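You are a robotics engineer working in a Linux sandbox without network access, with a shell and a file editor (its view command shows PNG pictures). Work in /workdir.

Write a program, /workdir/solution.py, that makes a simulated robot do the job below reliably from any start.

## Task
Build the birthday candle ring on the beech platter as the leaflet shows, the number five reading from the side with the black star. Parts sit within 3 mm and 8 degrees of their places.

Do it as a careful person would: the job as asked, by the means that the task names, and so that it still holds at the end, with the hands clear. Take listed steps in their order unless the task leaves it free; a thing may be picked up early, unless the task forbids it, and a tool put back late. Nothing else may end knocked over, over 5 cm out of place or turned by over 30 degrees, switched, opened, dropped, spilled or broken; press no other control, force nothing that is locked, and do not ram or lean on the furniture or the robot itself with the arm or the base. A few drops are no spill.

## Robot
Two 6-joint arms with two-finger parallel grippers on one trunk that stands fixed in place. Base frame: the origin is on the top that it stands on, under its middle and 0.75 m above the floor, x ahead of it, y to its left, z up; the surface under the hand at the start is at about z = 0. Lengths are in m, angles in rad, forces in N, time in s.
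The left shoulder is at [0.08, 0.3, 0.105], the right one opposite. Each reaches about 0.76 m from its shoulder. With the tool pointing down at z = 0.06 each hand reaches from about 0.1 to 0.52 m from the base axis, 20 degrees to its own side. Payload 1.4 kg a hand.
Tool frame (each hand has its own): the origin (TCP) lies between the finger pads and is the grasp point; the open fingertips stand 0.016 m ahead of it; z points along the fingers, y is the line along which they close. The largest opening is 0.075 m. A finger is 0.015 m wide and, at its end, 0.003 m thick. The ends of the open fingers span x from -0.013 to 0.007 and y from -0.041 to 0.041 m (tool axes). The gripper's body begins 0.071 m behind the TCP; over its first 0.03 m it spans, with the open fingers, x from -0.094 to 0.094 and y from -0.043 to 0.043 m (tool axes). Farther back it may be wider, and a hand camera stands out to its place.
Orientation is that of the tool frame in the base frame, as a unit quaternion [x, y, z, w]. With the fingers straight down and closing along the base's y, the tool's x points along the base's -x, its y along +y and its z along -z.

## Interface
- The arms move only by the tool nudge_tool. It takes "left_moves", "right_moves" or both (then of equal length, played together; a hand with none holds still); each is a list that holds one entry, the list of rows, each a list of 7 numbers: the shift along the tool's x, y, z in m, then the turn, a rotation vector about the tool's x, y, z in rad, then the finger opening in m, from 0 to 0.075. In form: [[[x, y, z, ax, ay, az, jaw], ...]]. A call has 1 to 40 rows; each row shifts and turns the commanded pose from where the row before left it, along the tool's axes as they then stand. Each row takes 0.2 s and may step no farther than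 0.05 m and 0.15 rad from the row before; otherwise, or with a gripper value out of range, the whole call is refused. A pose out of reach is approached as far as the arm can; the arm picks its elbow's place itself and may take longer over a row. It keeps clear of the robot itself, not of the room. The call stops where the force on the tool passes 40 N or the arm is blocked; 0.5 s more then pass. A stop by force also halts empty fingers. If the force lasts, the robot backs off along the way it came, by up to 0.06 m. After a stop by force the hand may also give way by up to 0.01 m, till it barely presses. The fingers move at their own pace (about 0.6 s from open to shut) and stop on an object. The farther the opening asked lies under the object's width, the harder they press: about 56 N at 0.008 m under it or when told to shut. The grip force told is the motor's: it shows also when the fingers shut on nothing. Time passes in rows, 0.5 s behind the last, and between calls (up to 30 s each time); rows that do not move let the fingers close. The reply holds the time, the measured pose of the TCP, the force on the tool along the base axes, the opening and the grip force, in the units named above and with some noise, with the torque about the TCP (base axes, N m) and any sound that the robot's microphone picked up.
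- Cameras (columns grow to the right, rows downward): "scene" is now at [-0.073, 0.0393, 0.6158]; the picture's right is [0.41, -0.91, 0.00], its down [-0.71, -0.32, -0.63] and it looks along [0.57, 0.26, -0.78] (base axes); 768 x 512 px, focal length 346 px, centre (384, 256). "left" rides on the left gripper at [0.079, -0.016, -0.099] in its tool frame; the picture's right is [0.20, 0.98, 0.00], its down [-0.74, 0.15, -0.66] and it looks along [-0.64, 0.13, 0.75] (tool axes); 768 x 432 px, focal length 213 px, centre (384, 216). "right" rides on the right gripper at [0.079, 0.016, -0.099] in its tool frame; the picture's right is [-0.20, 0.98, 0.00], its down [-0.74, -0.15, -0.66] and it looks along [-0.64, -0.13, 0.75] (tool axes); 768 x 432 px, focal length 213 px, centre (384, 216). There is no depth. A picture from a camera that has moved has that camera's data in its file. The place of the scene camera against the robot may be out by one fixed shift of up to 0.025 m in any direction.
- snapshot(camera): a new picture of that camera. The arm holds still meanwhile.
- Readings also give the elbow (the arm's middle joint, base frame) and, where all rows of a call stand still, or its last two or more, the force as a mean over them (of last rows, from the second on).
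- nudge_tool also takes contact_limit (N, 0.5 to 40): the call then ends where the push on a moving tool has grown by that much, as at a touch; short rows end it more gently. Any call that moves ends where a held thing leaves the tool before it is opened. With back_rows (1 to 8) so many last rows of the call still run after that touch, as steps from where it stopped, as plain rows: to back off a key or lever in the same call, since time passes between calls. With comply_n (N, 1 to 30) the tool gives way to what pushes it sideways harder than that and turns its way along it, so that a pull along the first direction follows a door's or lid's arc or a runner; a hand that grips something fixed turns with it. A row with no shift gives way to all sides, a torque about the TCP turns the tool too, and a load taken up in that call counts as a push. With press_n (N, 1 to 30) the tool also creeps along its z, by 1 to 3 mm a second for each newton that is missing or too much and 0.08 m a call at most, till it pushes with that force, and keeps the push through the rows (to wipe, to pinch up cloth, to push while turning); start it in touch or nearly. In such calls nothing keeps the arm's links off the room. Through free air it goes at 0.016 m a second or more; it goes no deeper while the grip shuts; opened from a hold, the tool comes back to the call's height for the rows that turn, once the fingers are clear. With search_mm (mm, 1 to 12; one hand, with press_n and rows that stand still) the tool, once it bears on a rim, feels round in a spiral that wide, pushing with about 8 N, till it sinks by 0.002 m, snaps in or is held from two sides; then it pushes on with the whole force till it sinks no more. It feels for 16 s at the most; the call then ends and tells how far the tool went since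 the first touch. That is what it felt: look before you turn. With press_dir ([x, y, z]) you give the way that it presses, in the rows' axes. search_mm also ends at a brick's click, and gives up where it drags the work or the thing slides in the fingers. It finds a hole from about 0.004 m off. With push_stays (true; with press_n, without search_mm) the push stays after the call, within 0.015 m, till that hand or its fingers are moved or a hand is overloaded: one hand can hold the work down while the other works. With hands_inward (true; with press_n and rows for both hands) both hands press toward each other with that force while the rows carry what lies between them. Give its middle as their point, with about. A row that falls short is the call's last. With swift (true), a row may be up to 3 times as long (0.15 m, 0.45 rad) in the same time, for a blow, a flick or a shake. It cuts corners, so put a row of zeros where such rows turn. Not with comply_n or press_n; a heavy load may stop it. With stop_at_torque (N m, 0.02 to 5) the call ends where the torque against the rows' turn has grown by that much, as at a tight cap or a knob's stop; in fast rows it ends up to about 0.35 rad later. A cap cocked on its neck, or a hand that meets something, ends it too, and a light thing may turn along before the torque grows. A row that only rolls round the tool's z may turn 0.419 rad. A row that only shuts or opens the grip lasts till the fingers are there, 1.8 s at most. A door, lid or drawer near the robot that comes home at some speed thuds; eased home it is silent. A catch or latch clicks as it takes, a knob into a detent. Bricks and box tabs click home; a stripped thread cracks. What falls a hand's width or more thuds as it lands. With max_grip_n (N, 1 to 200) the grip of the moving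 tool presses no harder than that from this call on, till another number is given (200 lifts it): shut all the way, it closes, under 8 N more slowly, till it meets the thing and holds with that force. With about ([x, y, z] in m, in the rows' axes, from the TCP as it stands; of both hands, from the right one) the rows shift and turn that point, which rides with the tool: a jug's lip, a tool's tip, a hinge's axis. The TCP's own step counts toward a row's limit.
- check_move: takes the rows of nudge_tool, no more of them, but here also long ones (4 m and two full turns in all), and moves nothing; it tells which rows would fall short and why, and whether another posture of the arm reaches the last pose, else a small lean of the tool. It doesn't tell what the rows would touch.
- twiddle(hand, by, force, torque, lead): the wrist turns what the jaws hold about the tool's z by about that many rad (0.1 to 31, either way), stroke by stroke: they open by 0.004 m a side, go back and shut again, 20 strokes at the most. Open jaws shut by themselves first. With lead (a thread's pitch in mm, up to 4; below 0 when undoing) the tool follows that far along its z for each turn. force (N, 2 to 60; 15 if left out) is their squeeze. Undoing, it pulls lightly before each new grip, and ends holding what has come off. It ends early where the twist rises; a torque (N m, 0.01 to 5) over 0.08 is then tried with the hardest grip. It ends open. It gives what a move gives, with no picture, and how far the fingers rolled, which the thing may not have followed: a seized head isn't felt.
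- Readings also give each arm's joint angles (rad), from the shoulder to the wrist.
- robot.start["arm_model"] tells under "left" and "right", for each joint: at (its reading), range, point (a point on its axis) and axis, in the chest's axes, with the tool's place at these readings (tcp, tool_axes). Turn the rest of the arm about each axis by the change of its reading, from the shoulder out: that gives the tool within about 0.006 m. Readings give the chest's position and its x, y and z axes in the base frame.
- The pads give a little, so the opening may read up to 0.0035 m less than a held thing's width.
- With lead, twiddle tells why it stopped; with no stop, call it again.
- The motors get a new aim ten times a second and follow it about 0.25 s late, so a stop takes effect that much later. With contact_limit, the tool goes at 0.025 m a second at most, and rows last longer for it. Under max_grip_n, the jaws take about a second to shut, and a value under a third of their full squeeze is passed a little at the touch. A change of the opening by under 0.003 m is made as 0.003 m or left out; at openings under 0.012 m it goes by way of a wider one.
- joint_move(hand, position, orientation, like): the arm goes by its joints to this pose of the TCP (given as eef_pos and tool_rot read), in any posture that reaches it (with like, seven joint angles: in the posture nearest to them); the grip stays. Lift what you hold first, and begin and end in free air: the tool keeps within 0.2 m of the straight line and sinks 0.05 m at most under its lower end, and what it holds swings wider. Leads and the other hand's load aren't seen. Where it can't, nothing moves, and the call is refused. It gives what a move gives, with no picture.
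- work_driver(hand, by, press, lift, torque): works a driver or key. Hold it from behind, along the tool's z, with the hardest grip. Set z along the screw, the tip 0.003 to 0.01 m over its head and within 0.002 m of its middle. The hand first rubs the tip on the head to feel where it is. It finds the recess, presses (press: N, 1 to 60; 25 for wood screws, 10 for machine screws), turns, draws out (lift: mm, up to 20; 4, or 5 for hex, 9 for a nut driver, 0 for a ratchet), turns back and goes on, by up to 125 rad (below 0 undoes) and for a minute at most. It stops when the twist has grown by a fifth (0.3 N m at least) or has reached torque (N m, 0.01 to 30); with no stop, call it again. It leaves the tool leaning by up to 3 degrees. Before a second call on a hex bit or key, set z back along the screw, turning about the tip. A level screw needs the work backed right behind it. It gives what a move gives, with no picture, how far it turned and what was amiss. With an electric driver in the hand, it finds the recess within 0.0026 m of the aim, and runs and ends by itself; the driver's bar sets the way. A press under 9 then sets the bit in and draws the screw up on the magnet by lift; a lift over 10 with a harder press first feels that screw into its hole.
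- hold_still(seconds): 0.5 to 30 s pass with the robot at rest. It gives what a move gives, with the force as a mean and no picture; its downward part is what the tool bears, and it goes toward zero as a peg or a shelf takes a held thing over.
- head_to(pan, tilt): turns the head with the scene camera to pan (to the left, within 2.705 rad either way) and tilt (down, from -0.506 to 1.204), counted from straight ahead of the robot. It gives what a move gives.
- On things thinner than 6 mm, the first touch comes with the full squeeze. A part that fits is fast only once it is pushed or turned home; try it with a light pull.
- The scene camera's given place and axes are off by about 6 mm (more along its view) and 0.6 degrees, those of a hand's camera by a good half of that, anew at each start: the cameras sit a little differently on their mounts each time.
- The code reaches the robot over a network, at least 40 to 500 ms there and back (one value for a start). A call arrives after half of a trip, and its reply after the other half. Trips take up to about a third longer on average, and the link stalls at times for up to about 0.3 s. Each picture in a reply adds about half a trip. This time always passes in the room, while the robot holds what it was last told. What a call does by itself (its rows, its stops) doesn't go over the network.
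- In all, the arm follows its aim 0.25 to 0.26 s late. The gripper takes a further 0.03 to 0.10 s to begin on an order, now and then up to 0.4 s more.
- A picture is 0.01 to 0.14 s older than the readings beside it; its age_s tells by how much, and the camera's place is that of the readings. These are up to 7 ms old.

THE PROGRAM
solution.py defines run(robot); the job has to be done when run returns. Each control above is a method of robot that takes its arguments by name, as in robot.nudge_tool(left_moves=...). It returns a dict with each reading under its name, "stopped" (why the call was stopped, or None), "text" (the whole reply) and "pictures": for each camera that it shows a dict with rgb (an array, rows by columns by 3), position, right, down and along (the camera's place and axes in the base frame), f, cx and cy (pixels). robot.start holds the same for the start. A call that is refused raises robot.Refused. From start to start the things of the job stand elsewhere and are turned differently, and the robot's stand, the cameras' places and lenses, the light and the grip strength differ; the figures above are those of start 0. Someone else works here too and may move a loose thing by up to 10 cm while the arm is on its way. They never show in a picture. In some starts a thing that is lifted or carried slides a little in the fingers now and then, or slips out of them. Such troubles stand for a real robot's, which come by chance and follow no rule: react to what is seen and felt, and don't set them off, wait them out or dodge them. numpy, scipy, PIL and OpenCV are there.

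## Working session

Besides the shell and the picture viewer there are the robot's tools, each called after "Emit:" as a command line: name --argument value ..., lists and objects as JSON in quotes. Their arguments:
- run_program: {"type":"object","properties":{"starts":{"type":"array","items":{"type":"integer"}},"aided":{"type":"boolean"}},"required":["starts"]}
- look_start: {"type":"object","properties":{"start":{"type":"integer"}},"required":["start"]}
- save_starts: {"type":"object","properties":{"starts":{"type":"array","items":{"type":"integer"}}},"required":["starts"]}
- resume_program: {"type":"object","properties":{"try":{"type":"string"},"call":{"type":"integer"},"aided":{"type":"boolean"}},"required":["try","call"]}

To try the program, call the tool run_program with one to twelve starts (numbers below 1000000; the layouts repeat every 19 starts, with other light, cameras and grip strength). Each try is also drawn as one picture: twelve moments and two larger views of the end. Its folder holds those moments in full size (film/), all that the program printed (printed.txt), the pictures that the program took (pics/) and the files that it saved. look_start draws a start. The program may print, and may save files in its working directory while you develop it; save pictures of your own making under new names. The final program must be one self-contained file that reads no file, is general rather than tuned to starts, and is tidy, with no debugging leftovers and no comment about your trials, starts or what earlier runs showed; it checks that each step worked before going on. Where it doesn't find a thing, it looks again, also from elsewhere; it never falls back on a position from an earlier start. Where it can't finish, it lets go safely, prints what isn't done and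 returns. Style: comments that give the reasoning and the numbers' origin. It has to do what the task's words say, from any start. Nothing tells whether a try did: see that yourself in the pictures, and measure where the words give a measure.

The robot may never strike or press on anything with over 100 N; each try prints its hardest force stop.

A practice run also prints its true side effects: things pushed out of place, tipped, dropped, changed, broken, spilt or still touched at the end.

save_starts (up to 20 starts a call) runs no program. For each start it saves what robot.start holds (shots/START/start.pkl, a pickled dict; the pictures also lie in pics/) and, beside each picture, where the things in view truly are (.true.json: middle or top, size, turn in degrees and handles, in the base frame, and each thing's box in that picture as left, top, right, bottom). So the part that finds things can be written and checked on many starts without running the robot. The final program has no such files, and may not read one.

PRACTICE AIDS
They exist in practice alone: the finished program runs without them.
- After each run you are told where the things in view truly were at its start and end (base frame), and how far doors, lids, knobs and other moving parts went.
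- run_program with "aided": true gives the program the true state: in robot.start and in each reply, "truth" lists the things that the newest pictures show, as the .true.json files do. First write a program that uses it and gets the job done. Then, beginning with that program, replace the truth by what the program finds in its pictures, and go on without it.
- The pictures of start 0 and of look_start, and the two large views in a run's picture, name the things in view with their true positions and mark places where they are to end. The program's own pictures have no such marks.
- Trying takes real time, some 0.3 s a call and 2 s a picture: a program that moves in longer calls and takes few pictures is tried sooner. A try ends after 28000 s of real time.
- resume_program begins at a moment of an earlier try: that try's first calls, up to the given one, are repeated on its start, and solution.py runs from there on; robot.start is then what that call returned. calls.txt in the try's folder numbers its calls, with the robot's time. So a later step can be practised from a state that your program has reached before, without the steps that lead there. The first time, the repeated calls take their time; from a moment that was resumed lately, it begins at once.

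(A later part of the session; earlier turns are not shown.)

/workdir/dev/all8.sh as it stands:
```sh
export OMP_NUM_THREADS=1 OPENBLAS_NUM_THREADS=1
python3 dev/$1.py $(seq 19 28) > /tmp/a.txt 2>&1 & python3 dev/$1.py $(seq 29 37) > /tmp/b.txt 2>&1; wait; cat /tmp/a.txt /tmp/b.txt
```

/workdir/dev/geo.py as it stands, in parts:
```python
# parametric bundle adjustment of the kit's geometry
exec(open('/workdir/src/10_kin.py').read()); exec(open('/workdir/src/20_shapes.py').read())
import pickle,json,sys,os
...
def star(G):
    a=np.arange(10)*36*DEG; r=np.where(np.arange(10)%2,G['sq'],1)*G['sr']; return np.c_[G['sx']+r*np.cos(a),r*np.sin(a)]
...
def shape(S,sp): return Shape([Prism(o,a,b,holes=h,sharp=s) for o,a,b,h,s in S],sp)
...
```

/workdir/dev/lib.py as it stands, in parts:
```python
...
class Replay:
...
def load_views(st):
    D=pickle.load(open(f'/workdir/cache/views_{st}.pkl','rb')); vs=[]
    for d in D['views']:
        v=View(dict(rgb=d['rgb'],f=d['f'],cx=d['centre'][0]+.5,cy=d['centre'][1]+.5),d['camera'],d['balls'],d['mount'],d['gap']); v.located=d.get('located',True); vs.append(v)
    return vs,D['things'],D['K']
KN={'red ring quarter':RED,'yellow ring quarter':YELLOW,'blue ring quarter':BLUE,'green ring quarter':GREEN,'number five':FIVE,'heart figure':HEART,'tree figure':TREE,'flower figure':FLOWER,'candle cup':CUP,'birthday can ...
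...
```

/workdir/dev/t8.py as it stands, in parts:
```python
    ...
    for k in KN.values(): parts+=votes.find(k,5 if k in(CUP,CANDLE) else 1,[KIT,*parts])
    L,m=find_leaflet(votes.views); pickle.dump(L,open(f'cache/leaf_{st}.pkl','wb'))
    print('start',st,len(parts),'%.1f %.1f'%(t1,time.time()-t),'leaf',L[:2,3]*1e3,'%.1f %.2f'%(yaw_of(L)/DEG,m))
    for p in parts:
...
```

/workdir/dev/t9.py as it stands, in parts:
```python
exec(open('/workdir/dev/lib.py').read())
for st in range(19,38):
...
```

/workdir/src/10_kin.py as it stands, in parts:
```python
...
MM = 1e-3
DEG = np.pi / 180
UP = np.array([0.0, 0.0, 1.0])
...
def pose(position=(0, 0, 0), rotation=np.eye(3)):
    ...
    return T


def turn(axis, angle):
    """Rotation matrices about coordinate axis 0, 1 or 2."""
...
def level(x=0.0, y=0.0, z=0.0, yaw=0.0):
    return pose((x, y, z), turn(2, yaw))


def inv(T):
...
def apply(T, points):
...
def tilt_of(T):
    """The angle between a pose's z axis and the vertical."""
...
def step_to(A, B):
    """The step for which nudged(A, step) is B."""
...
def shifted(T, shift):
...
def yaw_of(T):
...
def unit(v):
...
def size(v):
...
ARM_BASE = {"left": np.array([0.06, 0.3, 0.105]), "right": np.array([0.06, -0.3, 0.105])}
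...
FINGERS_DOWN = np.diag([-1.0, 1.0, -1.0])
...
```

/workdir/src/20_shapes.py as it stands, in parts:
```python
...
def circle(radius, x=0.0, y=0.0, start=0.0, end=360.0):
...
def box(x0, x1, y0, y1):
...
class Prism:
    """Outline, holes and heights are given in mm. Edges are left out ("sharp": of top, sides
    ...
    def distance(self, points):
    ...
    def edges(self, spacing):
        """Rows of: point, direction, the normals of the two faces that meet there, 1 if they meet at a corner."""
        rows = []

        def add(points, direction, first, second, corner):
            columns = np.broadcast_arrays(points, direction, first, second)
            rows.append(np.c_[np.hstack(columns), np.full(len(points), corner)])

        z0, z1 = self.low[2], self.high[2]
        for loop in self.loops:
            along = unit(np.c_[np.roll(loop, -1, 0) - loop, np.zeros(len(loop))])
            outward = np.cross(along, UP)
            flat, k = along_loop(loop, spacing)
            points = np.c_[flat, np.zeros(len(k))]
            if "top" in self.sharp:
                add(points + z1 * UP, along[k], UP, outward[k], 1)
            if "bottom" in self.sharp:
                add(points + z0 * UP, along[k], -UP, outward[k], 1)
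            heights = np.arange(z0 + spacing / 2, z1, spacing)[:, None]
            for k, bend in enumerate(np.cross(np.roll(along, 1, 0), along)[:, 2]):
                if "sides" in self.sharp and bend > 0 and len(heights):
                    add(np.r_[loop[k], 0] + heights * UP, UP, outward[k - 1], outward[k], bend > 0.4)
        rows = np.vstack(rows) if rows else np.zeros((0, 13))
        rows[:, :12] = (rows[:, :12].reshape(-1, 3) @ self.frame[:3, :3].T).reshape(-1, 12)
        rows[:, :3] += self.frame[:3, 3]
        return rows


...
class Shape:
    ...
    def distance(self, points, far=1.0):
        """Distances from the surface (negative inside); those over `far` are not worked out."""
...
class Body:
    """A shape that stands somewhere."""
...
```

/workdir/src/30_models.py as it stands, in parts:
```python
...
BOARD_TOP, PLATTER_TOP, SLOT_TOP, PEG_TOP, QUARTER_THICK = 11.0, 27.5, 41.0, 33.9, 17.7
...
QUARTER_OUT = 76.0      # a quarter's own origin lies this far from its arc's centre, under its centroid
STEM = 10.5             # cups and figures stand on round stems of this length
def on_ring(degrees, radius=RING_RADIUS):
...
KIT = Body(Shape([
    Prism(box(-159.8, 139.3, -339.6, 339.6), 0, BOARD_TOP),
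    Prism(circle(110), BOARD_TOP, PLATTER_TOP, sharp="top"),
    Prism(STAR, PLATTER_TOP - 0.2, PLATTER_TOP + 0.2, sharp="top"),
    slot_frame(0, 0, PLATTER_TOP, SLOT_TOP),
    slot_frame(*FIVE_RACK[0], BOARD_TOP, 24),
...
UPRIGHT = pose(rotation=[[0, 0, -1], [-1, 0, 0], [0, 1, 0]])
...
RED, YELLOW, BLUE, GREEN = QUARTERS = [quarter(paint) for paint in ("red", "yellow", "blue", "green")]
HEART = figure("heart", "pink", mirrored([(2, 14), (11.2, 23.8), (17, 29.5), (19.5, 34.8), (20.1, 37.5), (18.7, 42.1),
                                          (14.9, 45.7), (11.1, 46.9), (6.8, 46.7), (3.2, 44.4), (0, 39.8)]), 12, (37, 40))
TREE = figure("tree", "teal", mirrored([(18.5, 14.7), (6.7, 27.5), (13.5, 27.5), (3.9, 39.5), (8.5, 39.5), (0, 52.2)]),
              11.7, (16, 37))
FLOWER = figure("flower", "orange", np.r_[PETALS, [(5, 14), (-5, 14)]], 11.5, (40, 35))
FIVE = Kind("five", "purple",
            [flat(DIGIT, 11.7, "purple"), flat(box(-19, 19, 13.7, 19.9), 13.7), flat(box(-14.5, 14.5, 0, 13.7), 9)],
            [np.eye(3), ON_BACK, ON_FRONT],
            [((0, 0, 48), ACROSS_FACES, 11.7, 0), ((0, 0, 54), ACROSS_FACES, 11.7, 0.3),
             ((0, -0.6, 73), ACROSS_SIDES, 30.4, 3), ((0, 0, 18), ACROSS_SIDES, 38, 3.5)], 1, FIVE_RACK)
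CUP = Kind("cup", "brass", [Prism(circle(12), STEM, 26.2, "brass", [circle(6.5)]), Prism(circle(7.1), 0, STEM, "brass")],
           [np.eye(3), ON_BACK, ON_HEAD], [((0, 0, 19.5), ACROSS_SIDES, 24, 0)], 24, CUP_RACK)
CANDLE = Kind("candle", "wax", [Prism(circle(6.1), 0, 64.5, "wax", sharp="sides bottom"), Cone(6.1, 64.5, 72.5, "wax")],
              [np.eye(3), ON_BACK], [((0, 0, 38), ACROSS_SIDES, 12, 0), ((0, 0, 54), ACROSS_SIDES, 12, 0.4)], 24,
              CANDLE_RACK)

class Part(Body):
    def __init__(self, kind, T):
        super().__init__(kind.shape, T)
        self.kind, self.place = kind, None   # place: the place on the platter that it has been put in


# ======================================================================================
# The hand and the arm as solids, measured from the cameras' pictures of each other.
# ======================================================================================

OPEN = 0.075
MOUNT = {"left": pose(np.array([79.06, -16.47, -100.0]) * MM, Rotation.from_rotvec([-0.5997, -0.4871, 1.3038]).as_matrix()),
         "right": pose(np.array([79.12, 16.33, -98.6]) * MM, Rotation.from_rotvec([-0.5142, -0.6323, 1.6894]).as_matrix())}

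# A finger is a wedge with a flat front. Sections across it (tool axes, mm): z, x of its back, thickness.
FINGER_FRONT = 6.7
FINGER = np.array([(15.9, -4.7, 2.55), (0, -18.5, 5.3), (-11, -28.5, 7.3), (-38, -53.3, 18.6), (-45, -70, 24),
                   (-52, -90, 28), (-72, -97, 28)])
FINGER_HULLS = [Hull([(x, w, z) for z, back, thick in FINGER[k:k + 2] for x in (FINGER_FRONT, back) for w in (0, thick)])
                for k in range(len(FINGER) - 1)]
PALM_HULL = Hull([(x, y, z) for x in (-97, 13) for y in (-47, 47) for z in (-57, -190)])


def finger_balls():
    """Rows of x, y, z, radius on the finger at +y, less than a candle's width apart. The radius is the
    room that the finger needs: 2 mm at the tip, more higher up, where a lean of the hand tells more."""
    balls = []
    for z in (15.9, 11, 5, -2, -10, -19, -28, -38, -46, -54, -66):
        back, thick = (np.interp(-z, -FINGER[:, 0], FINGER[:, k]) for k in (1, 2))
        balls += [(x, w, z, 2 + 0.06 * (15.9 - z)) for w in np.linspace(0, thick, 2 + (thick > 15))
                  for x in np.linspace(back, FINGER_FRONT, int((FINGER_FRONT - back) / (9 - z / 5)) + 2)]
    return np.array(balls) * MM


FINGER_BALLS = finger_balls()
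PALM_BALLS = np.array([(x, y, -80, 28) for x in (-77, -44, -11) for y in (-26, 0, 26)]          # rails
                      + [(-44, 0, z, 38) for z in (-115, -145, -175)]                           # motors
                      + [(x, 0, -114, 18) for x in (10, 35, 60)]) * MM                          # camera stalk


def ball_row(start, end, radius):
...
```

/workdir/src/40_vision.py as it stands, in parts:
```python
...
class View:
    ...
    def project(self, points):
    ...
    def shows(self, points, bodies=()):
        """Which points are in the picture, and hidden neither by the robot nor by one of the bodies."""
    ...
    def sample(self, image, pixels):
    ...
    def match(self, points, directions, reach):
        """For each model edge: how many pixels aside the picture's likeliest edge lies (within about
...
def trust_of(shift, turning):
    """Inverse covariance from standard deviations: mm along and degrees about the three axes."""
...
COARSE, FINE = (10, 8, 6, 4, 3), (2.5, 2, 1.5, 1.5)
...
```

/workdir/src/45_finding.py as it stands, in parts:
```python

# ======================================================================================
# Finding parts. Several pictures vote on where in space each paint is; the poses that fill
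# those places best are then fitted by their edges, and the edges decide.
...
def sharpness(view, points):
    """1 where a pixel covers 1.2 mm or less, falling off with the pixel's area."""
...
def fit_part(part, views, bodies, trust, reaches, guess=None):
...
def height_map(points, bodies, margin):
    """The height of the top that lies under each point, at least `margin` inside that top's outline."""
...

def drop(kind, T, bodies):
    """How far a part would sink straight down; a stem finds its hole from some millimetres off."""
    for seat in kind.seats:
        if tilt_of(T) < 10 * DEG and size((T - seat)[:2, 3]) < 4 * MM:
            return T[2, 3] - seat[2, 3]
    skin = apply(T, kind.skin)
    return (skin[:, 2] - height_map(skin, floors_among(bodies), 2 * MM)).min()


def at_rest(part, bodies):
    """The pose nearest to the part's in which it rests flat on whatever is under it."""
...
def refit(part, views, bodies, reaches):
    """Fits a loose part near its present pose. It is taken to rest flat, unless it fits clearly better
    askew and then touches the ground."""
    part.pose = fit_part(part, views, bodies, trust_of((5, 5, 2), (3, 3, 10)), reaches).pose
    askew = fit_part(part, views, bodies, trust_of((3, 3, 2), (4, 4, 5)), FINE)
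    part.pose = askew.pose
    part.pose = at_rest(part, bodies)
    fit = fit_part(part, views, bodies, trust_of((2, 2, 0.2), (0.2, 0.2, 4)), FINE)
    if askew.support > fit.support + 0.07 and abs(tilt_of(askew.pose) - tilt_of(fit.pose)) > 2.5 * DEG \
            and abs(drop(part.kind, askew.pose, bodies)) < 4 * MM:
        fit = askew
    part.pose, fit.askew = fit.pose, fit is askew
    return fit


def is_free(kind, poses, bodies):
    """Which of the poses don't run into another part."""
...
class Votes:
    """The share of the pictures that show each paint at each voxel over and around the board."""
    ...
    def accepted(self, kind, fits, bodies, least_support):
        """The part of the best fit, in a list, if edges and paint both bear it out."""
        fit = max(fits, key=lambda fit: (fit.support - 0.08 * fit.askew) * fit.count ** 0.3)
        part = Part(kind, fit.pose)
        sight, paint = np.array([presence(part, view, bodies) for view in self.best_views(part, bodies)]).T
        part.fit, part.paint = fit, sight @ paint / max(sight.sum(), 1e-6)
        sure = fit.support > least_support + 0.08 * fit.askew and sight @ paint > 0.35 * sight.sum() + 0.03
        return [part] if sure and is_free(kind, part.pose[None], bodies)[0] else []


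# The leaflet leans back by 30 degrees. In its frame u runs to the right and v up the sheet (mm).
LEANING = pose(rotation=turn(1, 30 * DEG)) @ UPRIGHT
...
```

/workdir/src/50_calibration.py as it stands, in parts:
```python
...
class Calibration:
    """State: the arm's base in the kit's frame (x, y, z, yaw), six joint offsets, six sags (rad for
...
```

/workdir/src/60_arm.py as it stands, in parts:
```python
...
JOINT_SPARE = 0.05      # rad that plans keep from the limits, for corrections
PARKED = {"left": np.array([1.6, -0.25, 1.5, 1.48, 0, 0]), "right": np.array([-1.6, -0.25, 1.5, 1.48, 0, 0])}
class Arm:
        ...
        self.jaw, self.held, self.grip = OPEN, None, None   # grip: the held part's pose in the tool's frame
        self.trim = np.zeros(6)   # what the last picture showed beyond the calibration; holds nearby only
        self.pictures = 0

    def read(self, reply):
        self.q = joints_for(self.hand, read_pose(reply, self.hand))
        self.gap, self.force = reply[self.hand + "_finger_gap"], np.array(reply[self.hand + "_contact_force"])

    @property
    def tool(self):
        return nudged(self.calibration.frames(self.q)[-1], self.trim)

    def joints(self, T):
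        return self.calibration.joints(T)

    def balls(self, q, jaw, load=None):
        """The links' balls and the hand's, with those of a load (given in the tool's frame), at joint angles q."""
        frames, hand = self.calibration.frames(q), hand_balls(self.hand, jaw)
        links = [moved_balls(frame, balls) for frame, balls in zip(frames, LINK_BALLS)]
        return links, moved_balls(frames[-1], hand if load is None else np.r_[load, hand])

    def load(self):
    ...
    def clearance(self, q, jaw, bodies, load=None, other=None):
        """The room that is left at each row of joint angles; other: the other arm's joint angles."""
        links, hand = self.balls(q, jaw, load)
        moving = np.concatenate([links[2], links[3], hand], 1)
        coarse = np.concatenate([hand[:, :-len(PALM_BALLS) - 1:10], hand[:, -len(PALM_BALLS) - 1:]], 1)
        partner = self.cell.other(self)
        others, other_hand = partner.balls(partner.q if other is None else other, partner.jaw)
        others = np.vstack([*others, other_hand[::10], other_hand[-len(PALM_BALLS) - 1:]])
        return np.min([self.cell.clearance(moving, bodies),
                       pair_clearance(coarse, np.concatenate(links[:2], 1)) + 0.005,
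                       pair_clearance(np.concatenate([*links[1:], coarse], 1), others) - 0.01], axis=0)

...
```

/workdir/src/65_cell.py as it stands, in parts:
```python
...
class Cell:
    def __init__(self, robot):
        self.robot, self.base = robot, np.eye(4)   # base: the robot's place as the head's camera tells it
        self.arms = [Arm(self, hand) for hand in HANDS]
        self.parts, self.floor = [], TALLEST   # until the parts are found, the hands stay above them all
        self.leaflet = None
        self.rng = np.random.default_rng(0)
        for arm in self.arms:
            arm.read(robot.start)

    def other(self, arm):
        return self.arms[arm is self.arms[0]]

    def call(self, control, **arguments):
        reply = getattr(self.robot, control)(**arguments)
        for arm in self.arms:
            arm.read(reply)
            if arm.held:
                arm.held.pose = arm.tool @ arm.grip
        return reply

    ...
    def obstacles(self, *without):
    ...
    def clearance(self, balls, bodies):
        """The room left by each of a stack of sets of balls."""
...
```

View /workdir/v/a.png

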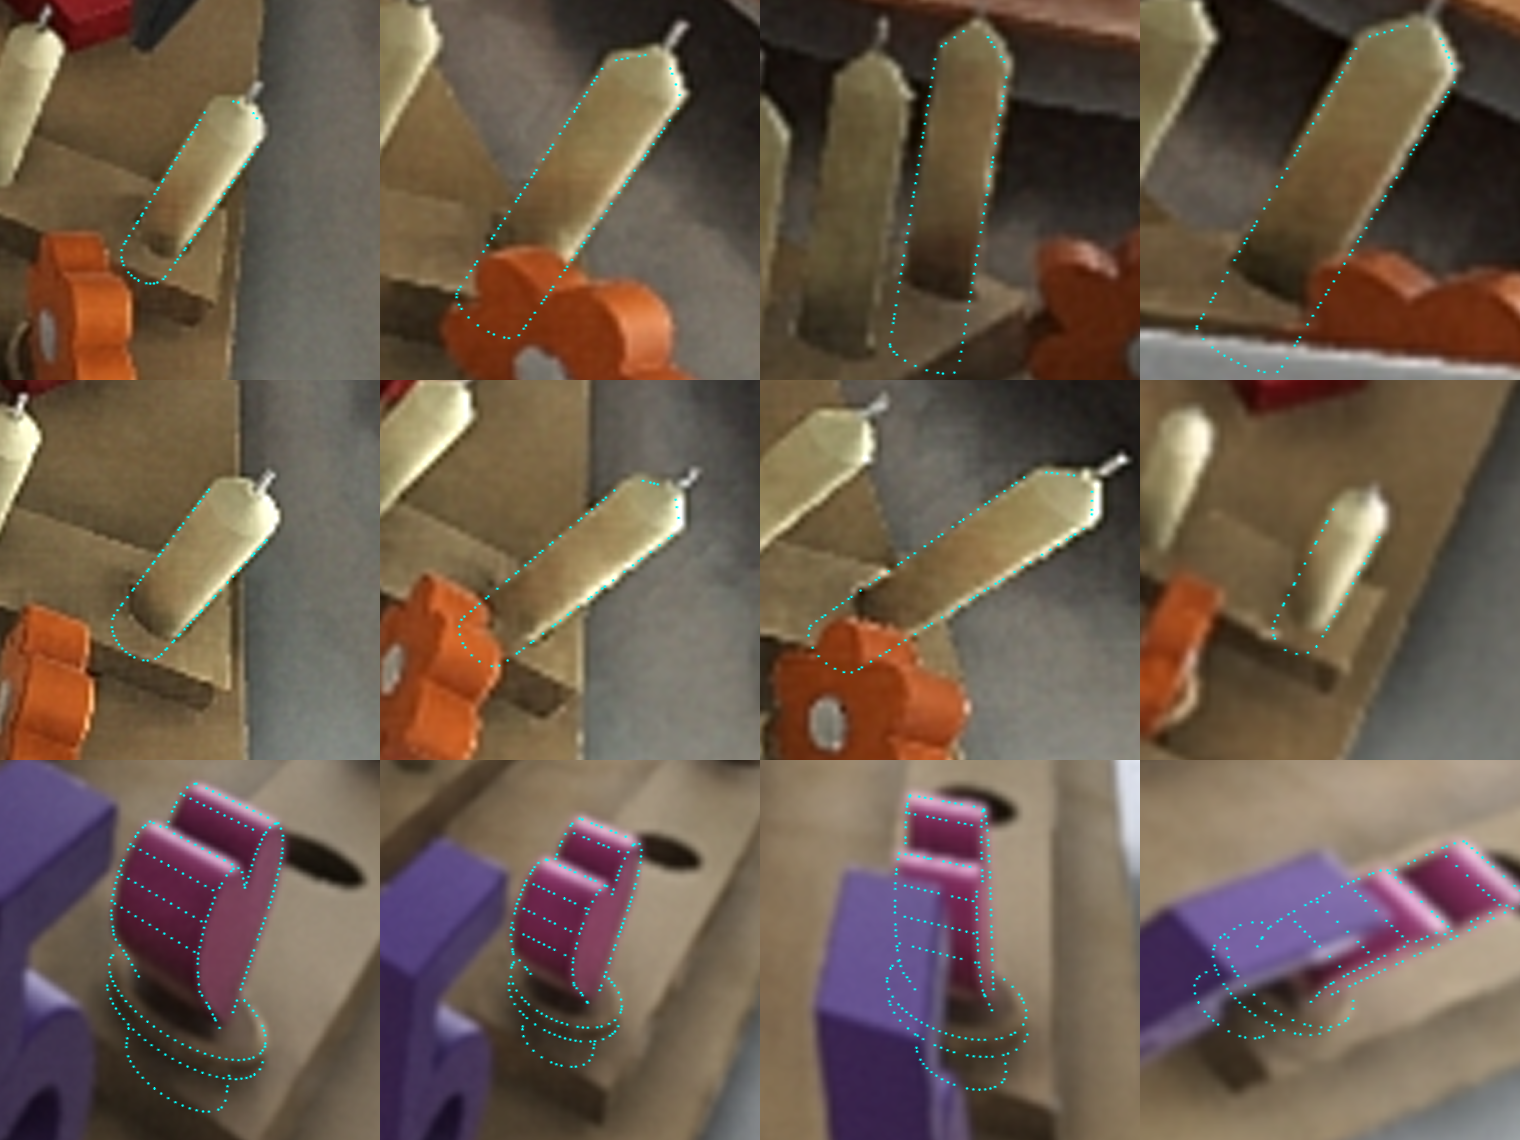

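View /workdir/v/b.png

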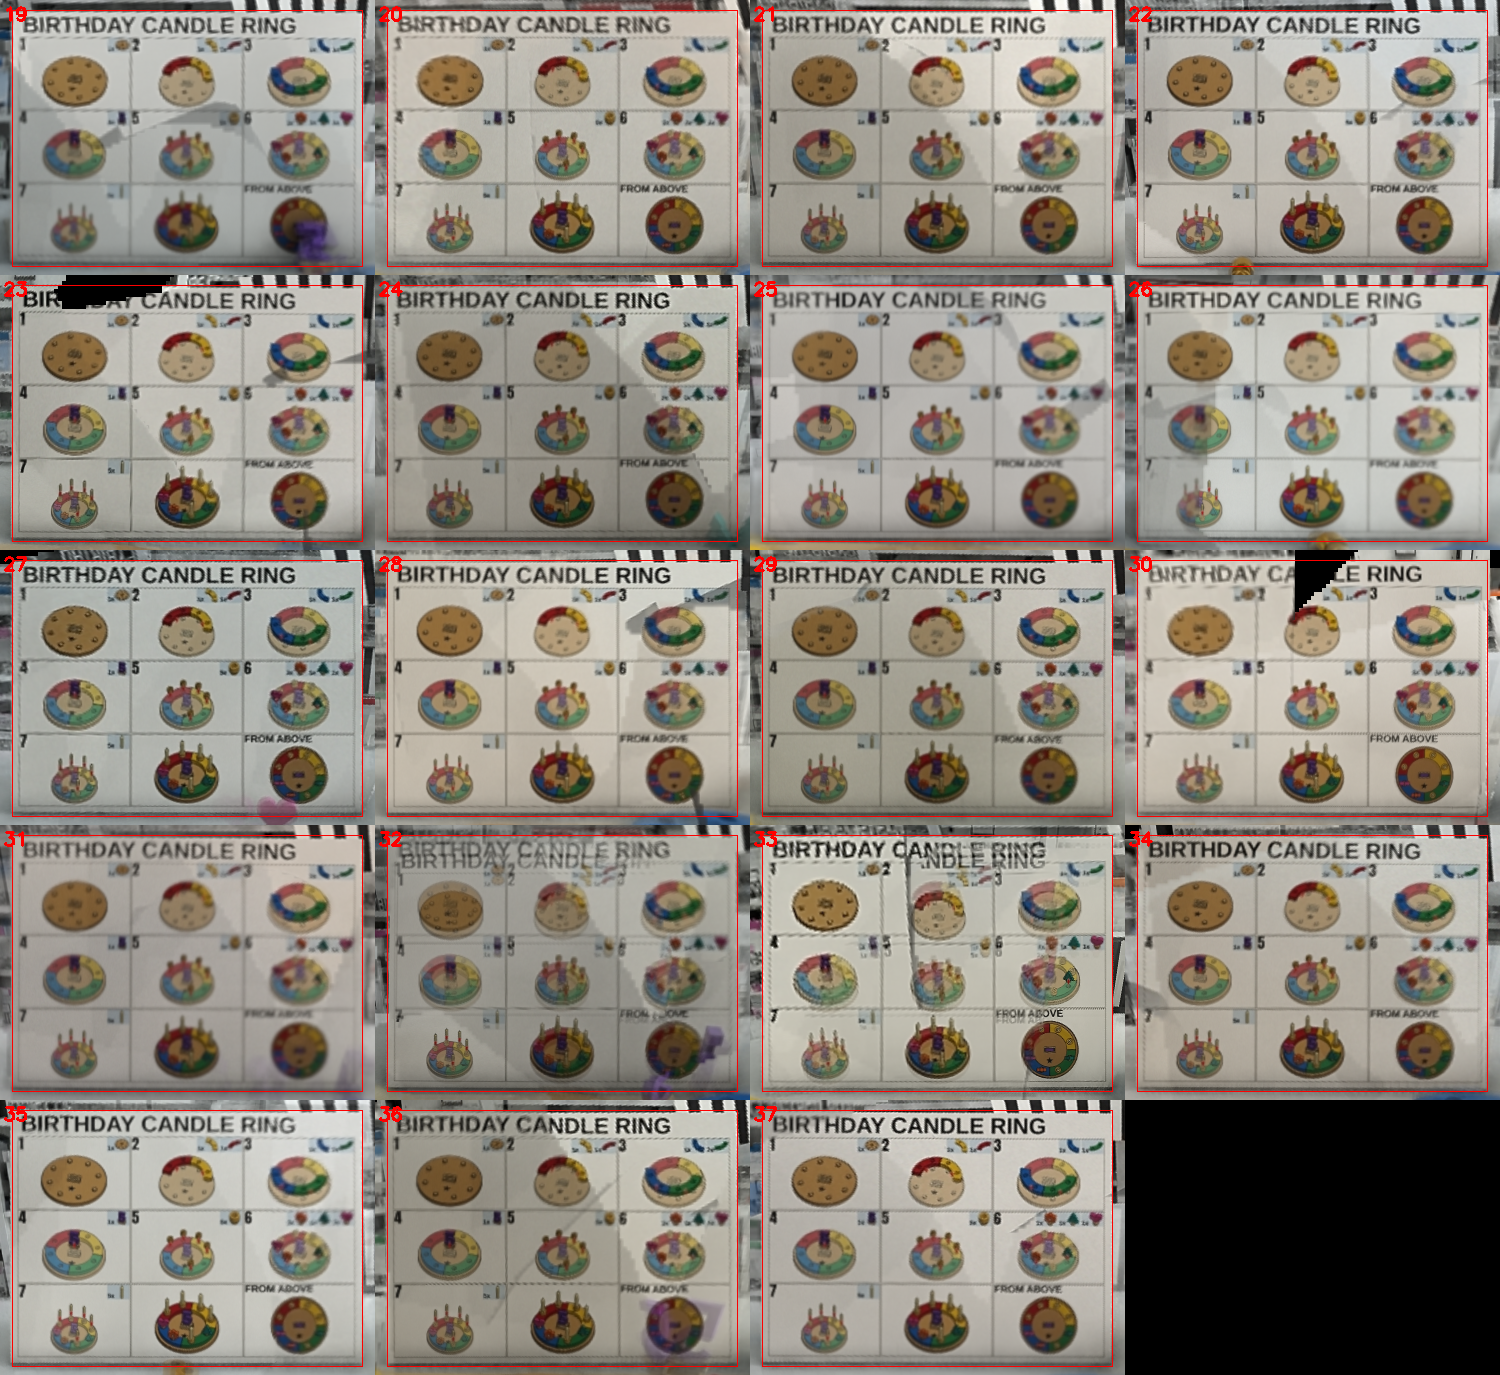

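```bash
cd /workdir; cat >> dev/lib.py <<'E'
def sub(f,a,b):
    s=open(f).read(); assert a in s,(f,a); open(f,'w').write(s.replace(a,b))
E
cat > dev/ed.py <<'E'
def sub(f,a,b):
    f='/workdir/src/'+f if '/' not in f else f
    s=open(f).read(); assert a in s,(f,a); open(f,'w').write(s.replace(a,b))
def between(f,a,b,new):
    f='/workdir/src/'+f if '/' not in f else f
    s=open(f).read(); i=s.index(a); j=s.index(b,i) if b else len(s); open(f,'w').write(s[:i]+new+s[j:])
E
python3 - <<'E'
exec(open('/workdir/dev/ed.py').read())
sub('20_shapes.py',"bend > 0.4)","bend > 0.65)")
sub('45_finding.py',"""        sure = fit.support > least_support + 0.08 * fit.askew and sight @ paint > 0.35 * sight.sum() + 0.03
""","""        painted = sight @ paint / (sight.sum() + 0.1)   # wax takes on its neighbours' colours, so edges may make up for it
        sure = fit.support > least_support + 0.08 * fit.askew and painted > (0.35 if fit.support < 0.68 else 0.1)
""")
between('45_finding.py',"# The leaflet leans",None,'''# The leaflet's own origin is the middle of its foot; u runs to the right and v up the sheet (mm).
LEAFLET = Shape([Prism(box(-210, 210, 0, 308), -60, 0, frame=UPRIGHT)], spacing=0.02)
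PICTURES = [(u, v) for u in (-135, 0, 135) for v in (50, 135, 223)]


def find_leaflet(views):
    """The leaflet's pose behind the board, from its nine coloured pictures on white paper, and how well they match."""
    rings = [np.vstack([circle(1)[::4] * radius + middle for middle in PICTURES]) for radius in (28, 41)]
    points = [apply(UPRIGHT, np.insert(ring, 2, 0, axis=1) * MM) for ring in rings]
    cues = [cv2.GaussianBlur(np.minimum(view.colours.strength, 0.3), (0, 0), 1) / 0.3 for view in views]

    def poses_of(grid):
        return pose(grid[..., :3] * (1, 1, 0), turn(2, grid[..., 2]) @ turn(1, grid[..., 3]))

    best = np.array([0.2, -0.05, 0, 30 * DEG])   # x, y, yaw and lean
    for step, counts in ((8, (8, 18, 4, 0)), (5, (4, 2, 2, 5)), (2, (3, 3, 3, 3))):
        grid = np.stack(np.meshgrid(*(np.arange(-n, n + 1) for n in counts)), -1).reshape(-1, 4)
        grid, total, seen = best + grid * step * (MM, MM, 0.35 * DEG, 0.35 * DEG) if False else best + grid * step * np.array([MM, MM, 0.35 * DEG, 0.35 * DEG]), 0, 1
        poses, middles = poses_of(grid), apply(poses_of(best), points[0])
        for view, cue in zip(views, cues):
            weights = view.shows(middles) * sharpness(view, middles)
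            inner, outer = (view.sample(cue, view.project(apply(poses, ring))) for ring in points)
            total, seen = total + (inner - outer) @ weights, seen + weights.sum()
        best = grid[total.argmax()]
    return poses_of(best), total.max() / seen
'''.replace("best + grid * step * (MM, MM, 0.35 * DEG, 0.35 * DEG) if False else ",""))
sub('/workdir/dev/t8.py',"'%.1f %.2f'%(yaw_of(L)/DEG,m)","'%.1f %.1f %.2f'%(yaw_of(L)/DEG,tilt_of(L)/DEG,m)")
E
sh dev/all8.sh t8 | tail -70;  python3 dev/t9.py 2>&1| grep -v "missed: \[\] \[\]"
```

```text
start 19 18 3.3 19.2 leaf [197. -39.] -2.8 30.0 0.49
start 20 18 3.8 21.0 leaf [178.  -5.] -2.8 30.0 0.60
start 21 18 3.8 20.0 leaf [200. -68.] 0.7 30.0 0.56
   candle 0.70 0  189 paint 0.21 [ -66. -316.   47.] tilt 0 [-2.5  1.1  0.3] 0 False
start 22 18 3.3 17.9 leaf [195. -52.] -3.1 30.0 0.56
start 23 18 3.2 18.7 leaf [179. -98.] 3.5 30.0 0.57
   candle 0.78 0  157 paint 0.24 [ -67. -316.   47.] tilt 0 [-1.   0.5  0.3] 0 False
start 24 18 3.8 21.1 leaf [218. -60.] 0.0 30.0 0.57
   candle 0.49 0  267 paint 0.67 [ -66. -272.   47.] tilt 0 [-0.2  0.1  0.3] 0 False
start 25 18 4.0 23.0 leaf [166.  -7.] 2.4 30.0 0.53
   candle 0.58 0  176 paint 0.59 [ -66. -272.   63.] tilt 0 [-1.7 -0.9 16.1] 0 False
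start 26 17 3.6 33.5 leaf [200. -44.] 6.3 30.0 0.48
   candle 0.48 0  203 paint 0.72 [ -66. -185.   47.] tilt 0 [-0.1 -0.7  0.3] 0 False
   candle 0.48 0  152 paint 0.83 [ -66. -229.   47.] tilt 0 [ 0.  -0.8  0.3] 0 False
start 27 18 3.7 23.7 leaf [213. -28.] 2.4 30.0 0.57
start 28 18 3.9 20.1 leaf [184. -95.] -2.8 30.0 0.55
start 29 18 3.5 19.2 leaf [189.  -8.] 2.1 30.0 0.57
start 30 18 4.0 23.0 leaf [183. -13.] -0.7 30.0 0.59
   candle 0.79 0  189 paint 0.42 [ -66. -140.   47.] tilt 0 [ 0.3 -0.   0.3] 0 False
   candle 0.73 0  144 paint 0.41 [ -67. -228.   47.] tilt 0 [-0.1 -0.2  0.3] 0 False
start 31 18 3.4 20.0 leaf [203. -29.] 0.4 30.0 0.54
start 32 18 2.8 19.0 leaf [168. -13.] 0.4 31.0 0.47
start 33 18 3.6 20.2 leaf [184.  -0.] -0.3 31.0 0.57
   cup    0.68 0  217 paint 0.77 [-230.  184.   13.] tilt 0 [-0.1  5.1  0.3] 0 False
start 34 18 4.0 21.3 leaf [211. -64.] 2.1 30.0 0.59
   candle 0.46 0  242 paint 0.63 [ -66. -272.   47.] tilt 0 [-2.   1.   0.3] 0 False
start 35 18 3.9 20.1 leaf [210. -29.] -1.0 30.0 0.54
start 36 18 3.8 23.5 leaf [179. -32.] 1.4 30.0 0.56
   flower 0.59 0  404 paint 0.42 [  -2. -296.   36.] tilt 0 [1.9 0.2 0.2] 0 1
start 37 18 3.8 22.2 leaf [210. -74.] -3.5 30.0 0.57
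25 tilted: [] missed: [('birthday candle', 0, [-65, -271, 47])] []
26 tilted: [] missed: [('candle cup', 0, [-179, 331, 13])] []
```

```bash
cd /workdir
python3 - <<'E'
exec(open('/workdir/dev/ed.py').read())
between('45_finding.py',"# The leaflet's own origin",None,'''# The leaflet leans back by 30 degrees. Its origin is the middle of its foot; u runs to the right, v up the sheet (mm).
LEANING = pose(rotation=turn(1, 30 * DEG))
LEAFLET = Shape([Prism(box(-210, 210, 0, 308), -60, 0, frame=UPRIGHT)], spacing=0.02)
PICTURES = [(u, v) for u in (-135, 0, 135) for v in (50, 135, 223)]


def find_leaflet(views):
    """The leaflet behind the board, by its nine coloured pictures on white paper; None if they don't match."""
    rings = [np.vstack([circle(1)[::4] * radius + middle for middle in PICTURES]) for radius in (28, 41)]
    points = [apply(LEANING @ UPRIGHT, np.insert(ring, 2, 0, axis=1) * MM) for ring in rings]
    cues = [cv2.GaussianBlur(np.minimum(view.colours.strength, 0.3), (0, 0), 1) / 0.3 for view in views]
    best = level(0.2, -0.05)
    for step, counts in ((8 * MM, (8, 18, 5)), (1.5 * MM, (6, 5, 6))):
        grid = np.stack(np.meshgrid(*(np.arange(-n, n + 1) for n in counts)), -1).reshape(-1, 3) * step
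        poses, middles, total, seen = best @ pose(grid * (1, 1, 0), turn(2, grid[:, 2] / 0.16)), apply(best, points[0]), 0, 1
        for view, cue in zip(views, cues):
            weights = view.shows(middles) * sharpness(view, middles)
            inner, outer = (view.sample(cue, view.project(apply(poses, ring))) for ring in points)
            total, seen = total + (inner - outer) @ weights, seen + weights.sum()
        best = poses[total.argmax()]
    return Body(LEAFLET, best @ LEANING) if total.max() > 0.33 * seen else None
''')
sub('45_finding.py',"""    part.pose = askew.pose
    part.pose = at_rest(part, bodies)
    fit = fit_part(part, views, bodies, trust_of((2, 2, 0.2), (0.2, 0.2, 4)), FINE)
""","""    fit = askew
    while fit is askew or (fit.level is None and abs(drop(part.kind, fit.pose, bodies)) > 2 * MM):
        pass
""".replace("""    fit = askew
    while fit is askew or (fit.level is None and abs(drop(part.kind, fit.pose, bodies)) > 2 * MM):
        pass
""","""    fit = askew
    for _ in range(2):   # the first round may shift it over a hole or an edge
        fit = fit_part(Part(part.kind, at_rest(Part(part.kind, fit.pose), bodies)), views, others, LYING_FLAT, FINE[1:])
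"""))
sub('45_finding.py','''    askew and then touches the ground."""
''','''    askew and then touches the ground."""
    others = [body for body in bodies if body is not part]
''')
sub('45_finding.py',"def drop(","LYING_FLAT = trust_of((2, 2, 0.2), (0.2, 0.2, 4))\n\n\ndef drop(")
sub('/workdir/dev/t8.py',"L,m=find_leaflet(votes.views);","L,m=find_leaflet(votes.views).pose,0;")

between('30_models.py',"class Part(Body)","# ======================================================================================\n# The hand and",'''class Part(Body):
    def __init__(self, kind, T):
        super().__init__(kind.shape, T)
        self.kind, self.place = kind, None   # place: the Place that it has been put in


class Place:
    """Where the leaflet puts a part: at `seat` on the part in the place `on`, or on the platter.
    depth: how far the part sinks from the first touch of the rims until it is home."""

    def __init__(self, name, kind, seat, depth, on=None):
        self.name, self.kind, self.seat, self.depth, self.on, self.part = name, kind, seat, depth * MM, on, None

    @property
    def pose(self):
        if self.on is None:
            return self.seat
        return pose(apply(self.on.part.pose, self.seat[:3, 3]))   # figures stand parallel to the five


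BORE = 12.0   # how deep a candle goes into its cup


def leaflet_steps():
    """The places in the order of the leaflet's steps 2 to 7; step 1 is the bare platter. Angles count
    to the left from the side opposite the star."""
    ring = {a: Place(kind.name, kind, level(*np.multiply(on_ring(a, QUARTER_OUT), MM), PLATTER_TOP * MM, a * DEG),
                     PEG_TOP - PLATTER_TOP) for kind, a in ((RED, 45), (YELLOW, -45), (BLUE, 135), (GREEN, -135))}

    def hole(kind, a):
        middle = min(ring, key=lambda b: abs(a - b))
        x, y = on_ring(a - middle)
        return Place(f"{kind.name} at {a} degrees", kind, pose(np.array([x - QUARTER_OUT, y, QUARTER_THICK - STEM]) * MM),
                     STEM, ring[middle])

    five = Place("five", FIVE, level(z=PLATTER_TOP * MM), SLOT_TOP - PLATTER_TOP)
    cups = [hole(CUP, a) for a in (22.5, -22.5, 67.5, -67.5, -157.5)]
    figures = [hole(FLOWER, 157.5), hole(TREE, -112.5), hole(HEART, 112.5)]
    candles = [Place("candle in the " + cup.name, CANDLE, level(z=CUP.shape.high[2] - BORE * MM), BORE, cup) for cup in cups]
    return [*ring.values(), five, *cups, *figures, *candles]


''')
E
cat > src/70_planning.py <<'E'


# ======================================================================================
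# Choosing a grasp: one hold on the part has to suit both where it lies and where it goes.
# Costs are in rough units of risk; 1 is about that of working with the hand tipped by 45 degrees.
# ======================================================================================

# Where on the pads the part is taken (tool x and z, mm) and what that costs: deeper holds better.
PAD_SPOTS = ((-3, 3, 0), (-2, 8.5, 0.15), (0, 11.5, 0.4), (1, 13.5, 1.0))
PLAY = 11 * MM        # the fingers open this much wider than the part, some five times the aim's error
REGRASP_COST = 3.0


class Holds:
    """All holds on a kind of part, as poses of the tool in the part's frame."""

    def __init__(self, kind):
        rows = [(pose(np.array(point) * MM, frame @ turn(2, side) @ turn(1, angle) @ FINGERS_DOWN) @ pose((-x * MM, 0, -z * MM)),
                 (x * MM, 0, z * MM), width * MM, cost + spot_cost)
                for point, frame, width, cost in kind.grips for side in ((0, np.pi) if kind.turns == 1 else (0,))
                for angle in np.arange(-180, 180, 7.5) * DEG for x, z, spot_cost in PAD_SPOTS]
        self.kind = kind
        self.tools, self.spots, self.widths, self.costs = (np.array(column) for column in zip(*rows))


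def way_out(tools, kind, T):
    """The shift that takes the open fingers off a part at T: up, but in the plane of the pads."""
    across = tools[..., :3, 1]
    way = unit(UP - across * across[..., 2:])
    tips = apply(tools, np.array([(FINGER_FRONT, 0, 15.9), (-4.7, 0, 15.9)]) * MM)[..., 2].min(-1)
    return way * np.maximum(apply(T, kind.skin)[:, 2].max() + 8 * MM - tips, 25 * MM)[..., None]


def tool_costs(arm, tools, jaw, kind, T, bodies, limit=np.inf):
    """The cost of working on the part at T with the tool at each of the poses; inf where it can't be done."""
    tilts = np.pi - tilt_of(tools)
    costs = np.where(tilts < 70 * DEG, (tilts / (45 * DEG)) ** 2, np.inf)
    k = np.flatnonzero(costs < limit)
    out = way_out(tools[k], kind, T)
    q = np.array([arm.joints(shifted(tools[k], share * out)) for share in (0, 0.5, 1)])
    room = arm.calibration.room(q).min(0)
    # Joints that are nearly in line or near a limit follow small corrections badly.
    costs[k] += np.where(room > JOINT_SPARE, np.maximum(1 - room / 0.25, 0) ** 2 + 0.3 * q[0, :, 4] ** 2, np.inf)
    q, k = q[:, costs[k] < limit], k[costs[k] < limit]
    for stage in range(3):
        if len(k):
            gap = arm.clearance(q[stage], jaw, bodies + [Body(kind.shape, T)] * (stage == 0), other=PARKED[arm.other.hand])
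            costs[k] += np.where(gap > 0, np.maximum(1 - gap / (4 * MM), 0) ** 2 * (1.5 if stage == 0 else 0.5), np.inf)
            q, k = q[:, gap > 0], k[gap > 0]
    return costs


def hold_costs(arm, holds, T, bodies, wanted):
    """For each wanted hold, the least cost over the part's symmetries, and the part's pose that has it."""
    poses = T @ holds.kind.spins
    costs = np.full((len(holds.tools), len(poses)), np.inf)
    for width in np.unique(holds.widths[wanted]):
        k = wanted & (holds.widths == width)
        tools = (poses @ holds.tools[k, None]).reshape(-1, 4, 4)
        costs[k] = tool_costs(arm, tools, width + PLAY, holds.kind, T, bodies).reshape(-1, len(poses))
    return costs.min(1), poses[costs.argmin(1)]


class Plan:
    """With this arm and hold, the part is taken at the pose `start` and put down in the place."""

    def __init__(self, cost, arm, holds, k, start, place):
        self.cost, self.arm, self.start, self.place = cost, arm, start, place
        self.hold, self.spot, self.width = holds.tools[k], holds.spots[k], holds.widths[k]


def resting_places(cell, part, bodies):
    """Where a part may be put down to be taken anew, with what that costs: its rack, or free stretches of the top."""
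    kind, places = part.kind, []
    yaws = np.arange(0, 360 / kind.turns, 45) * DEG
    for seat in kind.seats:
        if is_free(kind, seat[None], bodies)[0] and len(places) < 4:
            depth = height_map(seat[None, :3, 3] + (0.009, 0, 0), [KIT], 0)[0] / MM - BOARD_TOP
            places += [(0.5, Place("rack", kind, seat @ level(yaw=yaw), depth)) for yaw in ((0, np.pi) if kind is FIVE else yaws)]
    spots = np.mgrid[-0.24:0.12:0.01, -0.32:0.33:0.01, 0:1].reshape(3, -1).T
    ring = np.insert(circle(1)[::3], 2, 0, axis=1) * (size((kind.shape.high - kind.shape.low)[:2]) / 2 + 0.008)
    heights = height_map((spots[:, None] + np.r_[ring, ring / 2]).reshape(-1, 3), [KIT], 0).reshape(len(spots), -1)
    spots[:, 2] = heights[:, 0]
    spots = spots[(np.ptp(heights, axis=1) == 0) & (heights[:, 0] <= BOARD_TOP * MM)]
    room = np.min([body.distance(spots + 0.012 * UP, 0.15) for body in bodies if body is not KIT], 0) - size(ring[0])
    for arm in cell.arms * 2 * (kind is not CANDLE):   # a candle would topple or roll
        reach = size((spots - apply(cell.base, ARM_BASE[arm.hand]))[:, :2])
        merit = np.where(room > 0.005, np.minimum(room, 0.04) - 0.25 * np.abs(reach - 0.33), -np.inf)
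        if len(spots) and merit.max() > -0.05:
            spot = spots[merit.argmax()]
            room = np.minimum(room, size(spots - spot) - 0.08)
            for k, rest in enumerate(kind.rests[:2] if kind is CUP else kind.rests[:1]):
                places += [(0 if kind in QUARTERS else 1 + k, Place("top", kind, level(*spot, yaw) @ rest, 0))
                           for yaw in (np.arange(0, 360, 45) * DEG if k else yaws)]
    return places


def plan_move(cell, part, place, bodies, detours=True):
    """The first move of the cheapest way that brings the part to the place (None: to any resting
    place), if need be by way of one or two resting places. None if there is no way."""
    holds, arms = Holds(part.kind), cell.arms
    base = np.array([holds.costs + cell.handicap(arm) for arm in arms])

    def costs_at(T, wanted):
        return [np.array(column) for column in zip(*(hold_costs(arm, holds, T, bodies, k) for arm, k in zip(arms, wanted)))]

    def plan(costs, target):
        a, k = np.unravel_index(costs.argmin(), costs.shape)
        return Plan(costs[a, k], arms[a], holds, k, starts[a, k], target)

    taking, starts = costs_at(part.pose, base < np.inf)
    if taking.min() == np.inf:
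        return None
    plans = [plan(base + taking + costs_at(place.pose, taking < np.inf)[0], place)] if place else []
    if not place or detours and plans[0].cost > base.min() + 2 * REGRASP_COST:
        everywhere = base < np.inf
        ending = costs_at(place.pose, everywhere)[0] if place else None
        rests = [(cost + REGRASP_COST, rest) for cost, rest in resting_places(cell, part, bodies)
                 if size(step_to(rest.pose, part.pose) * (1, 1, 1, 0.05, 0.05, 0.05)) > 0.02]
        for wanted in ((taking < np.inf) | (ending < np.inf), everywhere) if place else (taking < np.inf,):
            there = [costs_at(rest.pose, wanted)[0] for _, rest in rests]
            onward = [cost + ((base + costs + ending).min() if place else 0) for (cost, _), costs in zip(rests, there)]
            if wanted is everywhere:
                onward = [cost + min((base + costs + other).min() + more for other, more in zip(there, onward))
                          for (cost, _), costs in zip(rests, there)]
            plans += [plan(base + taking + costs + more, rest) for costs, more, (_, rest) in zip(there, onward, rests)]
            if any(plan.cost < np.inf for plan in plans):
                break
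    return min((plan for plan in plans if plan.cost < np.inf), key=lambda plan: plan.cost, default=None)
E
python3 - <<'E'
exec(open('/workdir/dev/ed.py').read())
sub('60_arm.py',"""        partner = self.cell.other(self)
        others, other_hand = partner.balls(partner.q if other is None else other, partner.jaw)
""","""        others, other_hand = self.other.balls(self.other.q if other is None else other, self.other.jaw)
""")
sub('60_arm.py',"""    @property
    def tool(self):""","""    @property
    def other(self):
        return self.cell.arms[self is self.cell.arms[0]]

    @property
    def tool(self):""")
between('65_cell.py',"    def other(self, arm)","    def call(",'''    def handicap(self, arm):
        """Changing arms takes time, and more so the first time."""
        return 0 if arm is self.working else 0.5 if arm.pictures else 1.5

''')
sub('65_cell.py',"        self.leaflet = None\n","        self.leaflet = self.working = None\n")
E
cat > dev/t10.py <<'E'
# offline planning of the whole job
exec(open('/workdir/dev/lib.py').read())
def offline_cell(st):
    vs,things,K=load_views(st); cell=Cell(Replay(st)); cell.base=inv(K); cell.floor=0; byname={k.name:k for k in KN.values()}
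    for a in cell.arms: a.calibration=Calibration(a.hand,cell.base)
    cell.parts=[Part(byname[n],T) for n,T in pickle.load(open(f'cache/parts_{st}.pkl','rb'))]
    if st==26: cell.parts.append(Part(CUP,level(-.179,.331)))
    cell.leaflet=Body(LEAFLET,pickle.load(open(f'cache/leaf_{st}.pkl','rb'))); cell.working=min(cell.arms,key=lambda a:size(apply(cell.base,ARM_BASE[a.hand]))); return cell
if __name__=='__main__':
  for st in map(int,sys.argv[1:]):
    cell=offline_cell(st); t=time.time(); o=[]
    for place in leaflet_steps():
        for k in range(3):
            C=[p for p in cell.parts if p.kind is place.kind and not p.place]
            P=[(plan_move(cell,p,place,cell.obstacles(p),False),p) for p in C]; P=[x for x in P if x[0] and x[0].cost<7]
            if not P: P=[x for x in [(plan_move(cell,p,place,cell.obstacles(p)),p) for p in C] if x[0]]
            if not P: o.append(place.kind.name[:3]+':NONE'); p=C[0]; p.pose=place.pose; break
            pl,p=min(P,key=lambda x:x[0].cost); cell.working=pl.arm; pl.arm.pictures=9; p.pose=pl.place.pose
            o.append('%s%s%.1f%s'%(place.kind.name[:3],pl.arm.hand[0].upper(),pl.cost,'' if pl.place is place else '>'+pl.place.name))
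            if pl.place is place: break
        p.place=place; place.part=p
    print(st,' '.join(o),round(time.time()-t),flush=True)
E
sh dev/all8.sh t8 | grep -v "^start.* 18 " | tail -12; timeout 400 python3 dev/t10.py 20 2>&1 | tail
```

```text
   candle 0.70 0  194 paint 0.21 [ -66. -316.   47.] tilt 0 [-2.5  1.1  0.3] 0 False
   candle 0.78 0  160 paint 0.24 [ -67. -316.   47.] tilt 0 [-1.1  0.5  0.3] 0 False
   candle 0.49 0  270 paint 0.67 [ -66. -272.   47.] tilt 0 [-0.1  0.1  0.3] 0 False
   candle 0.46 0  176 paint 0.54 [ -64. -278.   63.] tilt 0 [ 0.3 -6.5 16. ] 0 False
start 26 17 2.7 32.2 leaf [200.15 -43.49] 6.3 30.0 0.00
   candle 0.48 0  195 paint 0.71 [ -66. -185.   47.] tilt 0 [ 0.3 -1.3  0.4] 0 False
   candle 0.48 0  151 paint 0.83 [ -66. -229.   47.] tilt 0 [-0.  -0.7  0.3] 0 False
   candle 0.79 0  182 paint 0.42 [ -66. -140.   47.] tilt 0 [ 0.3 -0.   0.3] 0 False
   candle 0.71 0  143 paint 0.41 [ -67. -228.   47.] tilt 0 [ 0.  -0.2  0.3] 0 False
   cup    0.49 0  224 paint 0.86 [-231.  179.   13.] tilt 0 [-0.9 -0.4  0.1] 0 False
   candle 0.46 0  242 paint 0.63 [ -66. -272.   47.] tilt 0 [-2.   1.   0.3] 0 False
   flower 0.59 0  405 paint 0.42 [  -2. -296.   36.] tilt 0 [1.8 0.2 0.2] 0 1
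20 redL1.4 yelL2.0 bluL1.4 greL1.4 fivL1.6 cupL0.7 cupL0.7 cupL0.7 cupL1.0 cupL4.1 floL0.9 treL1.0 heaL1.0 canL0.8 canL0.8 canL0.8 canL0.8 canL0.8 47
```

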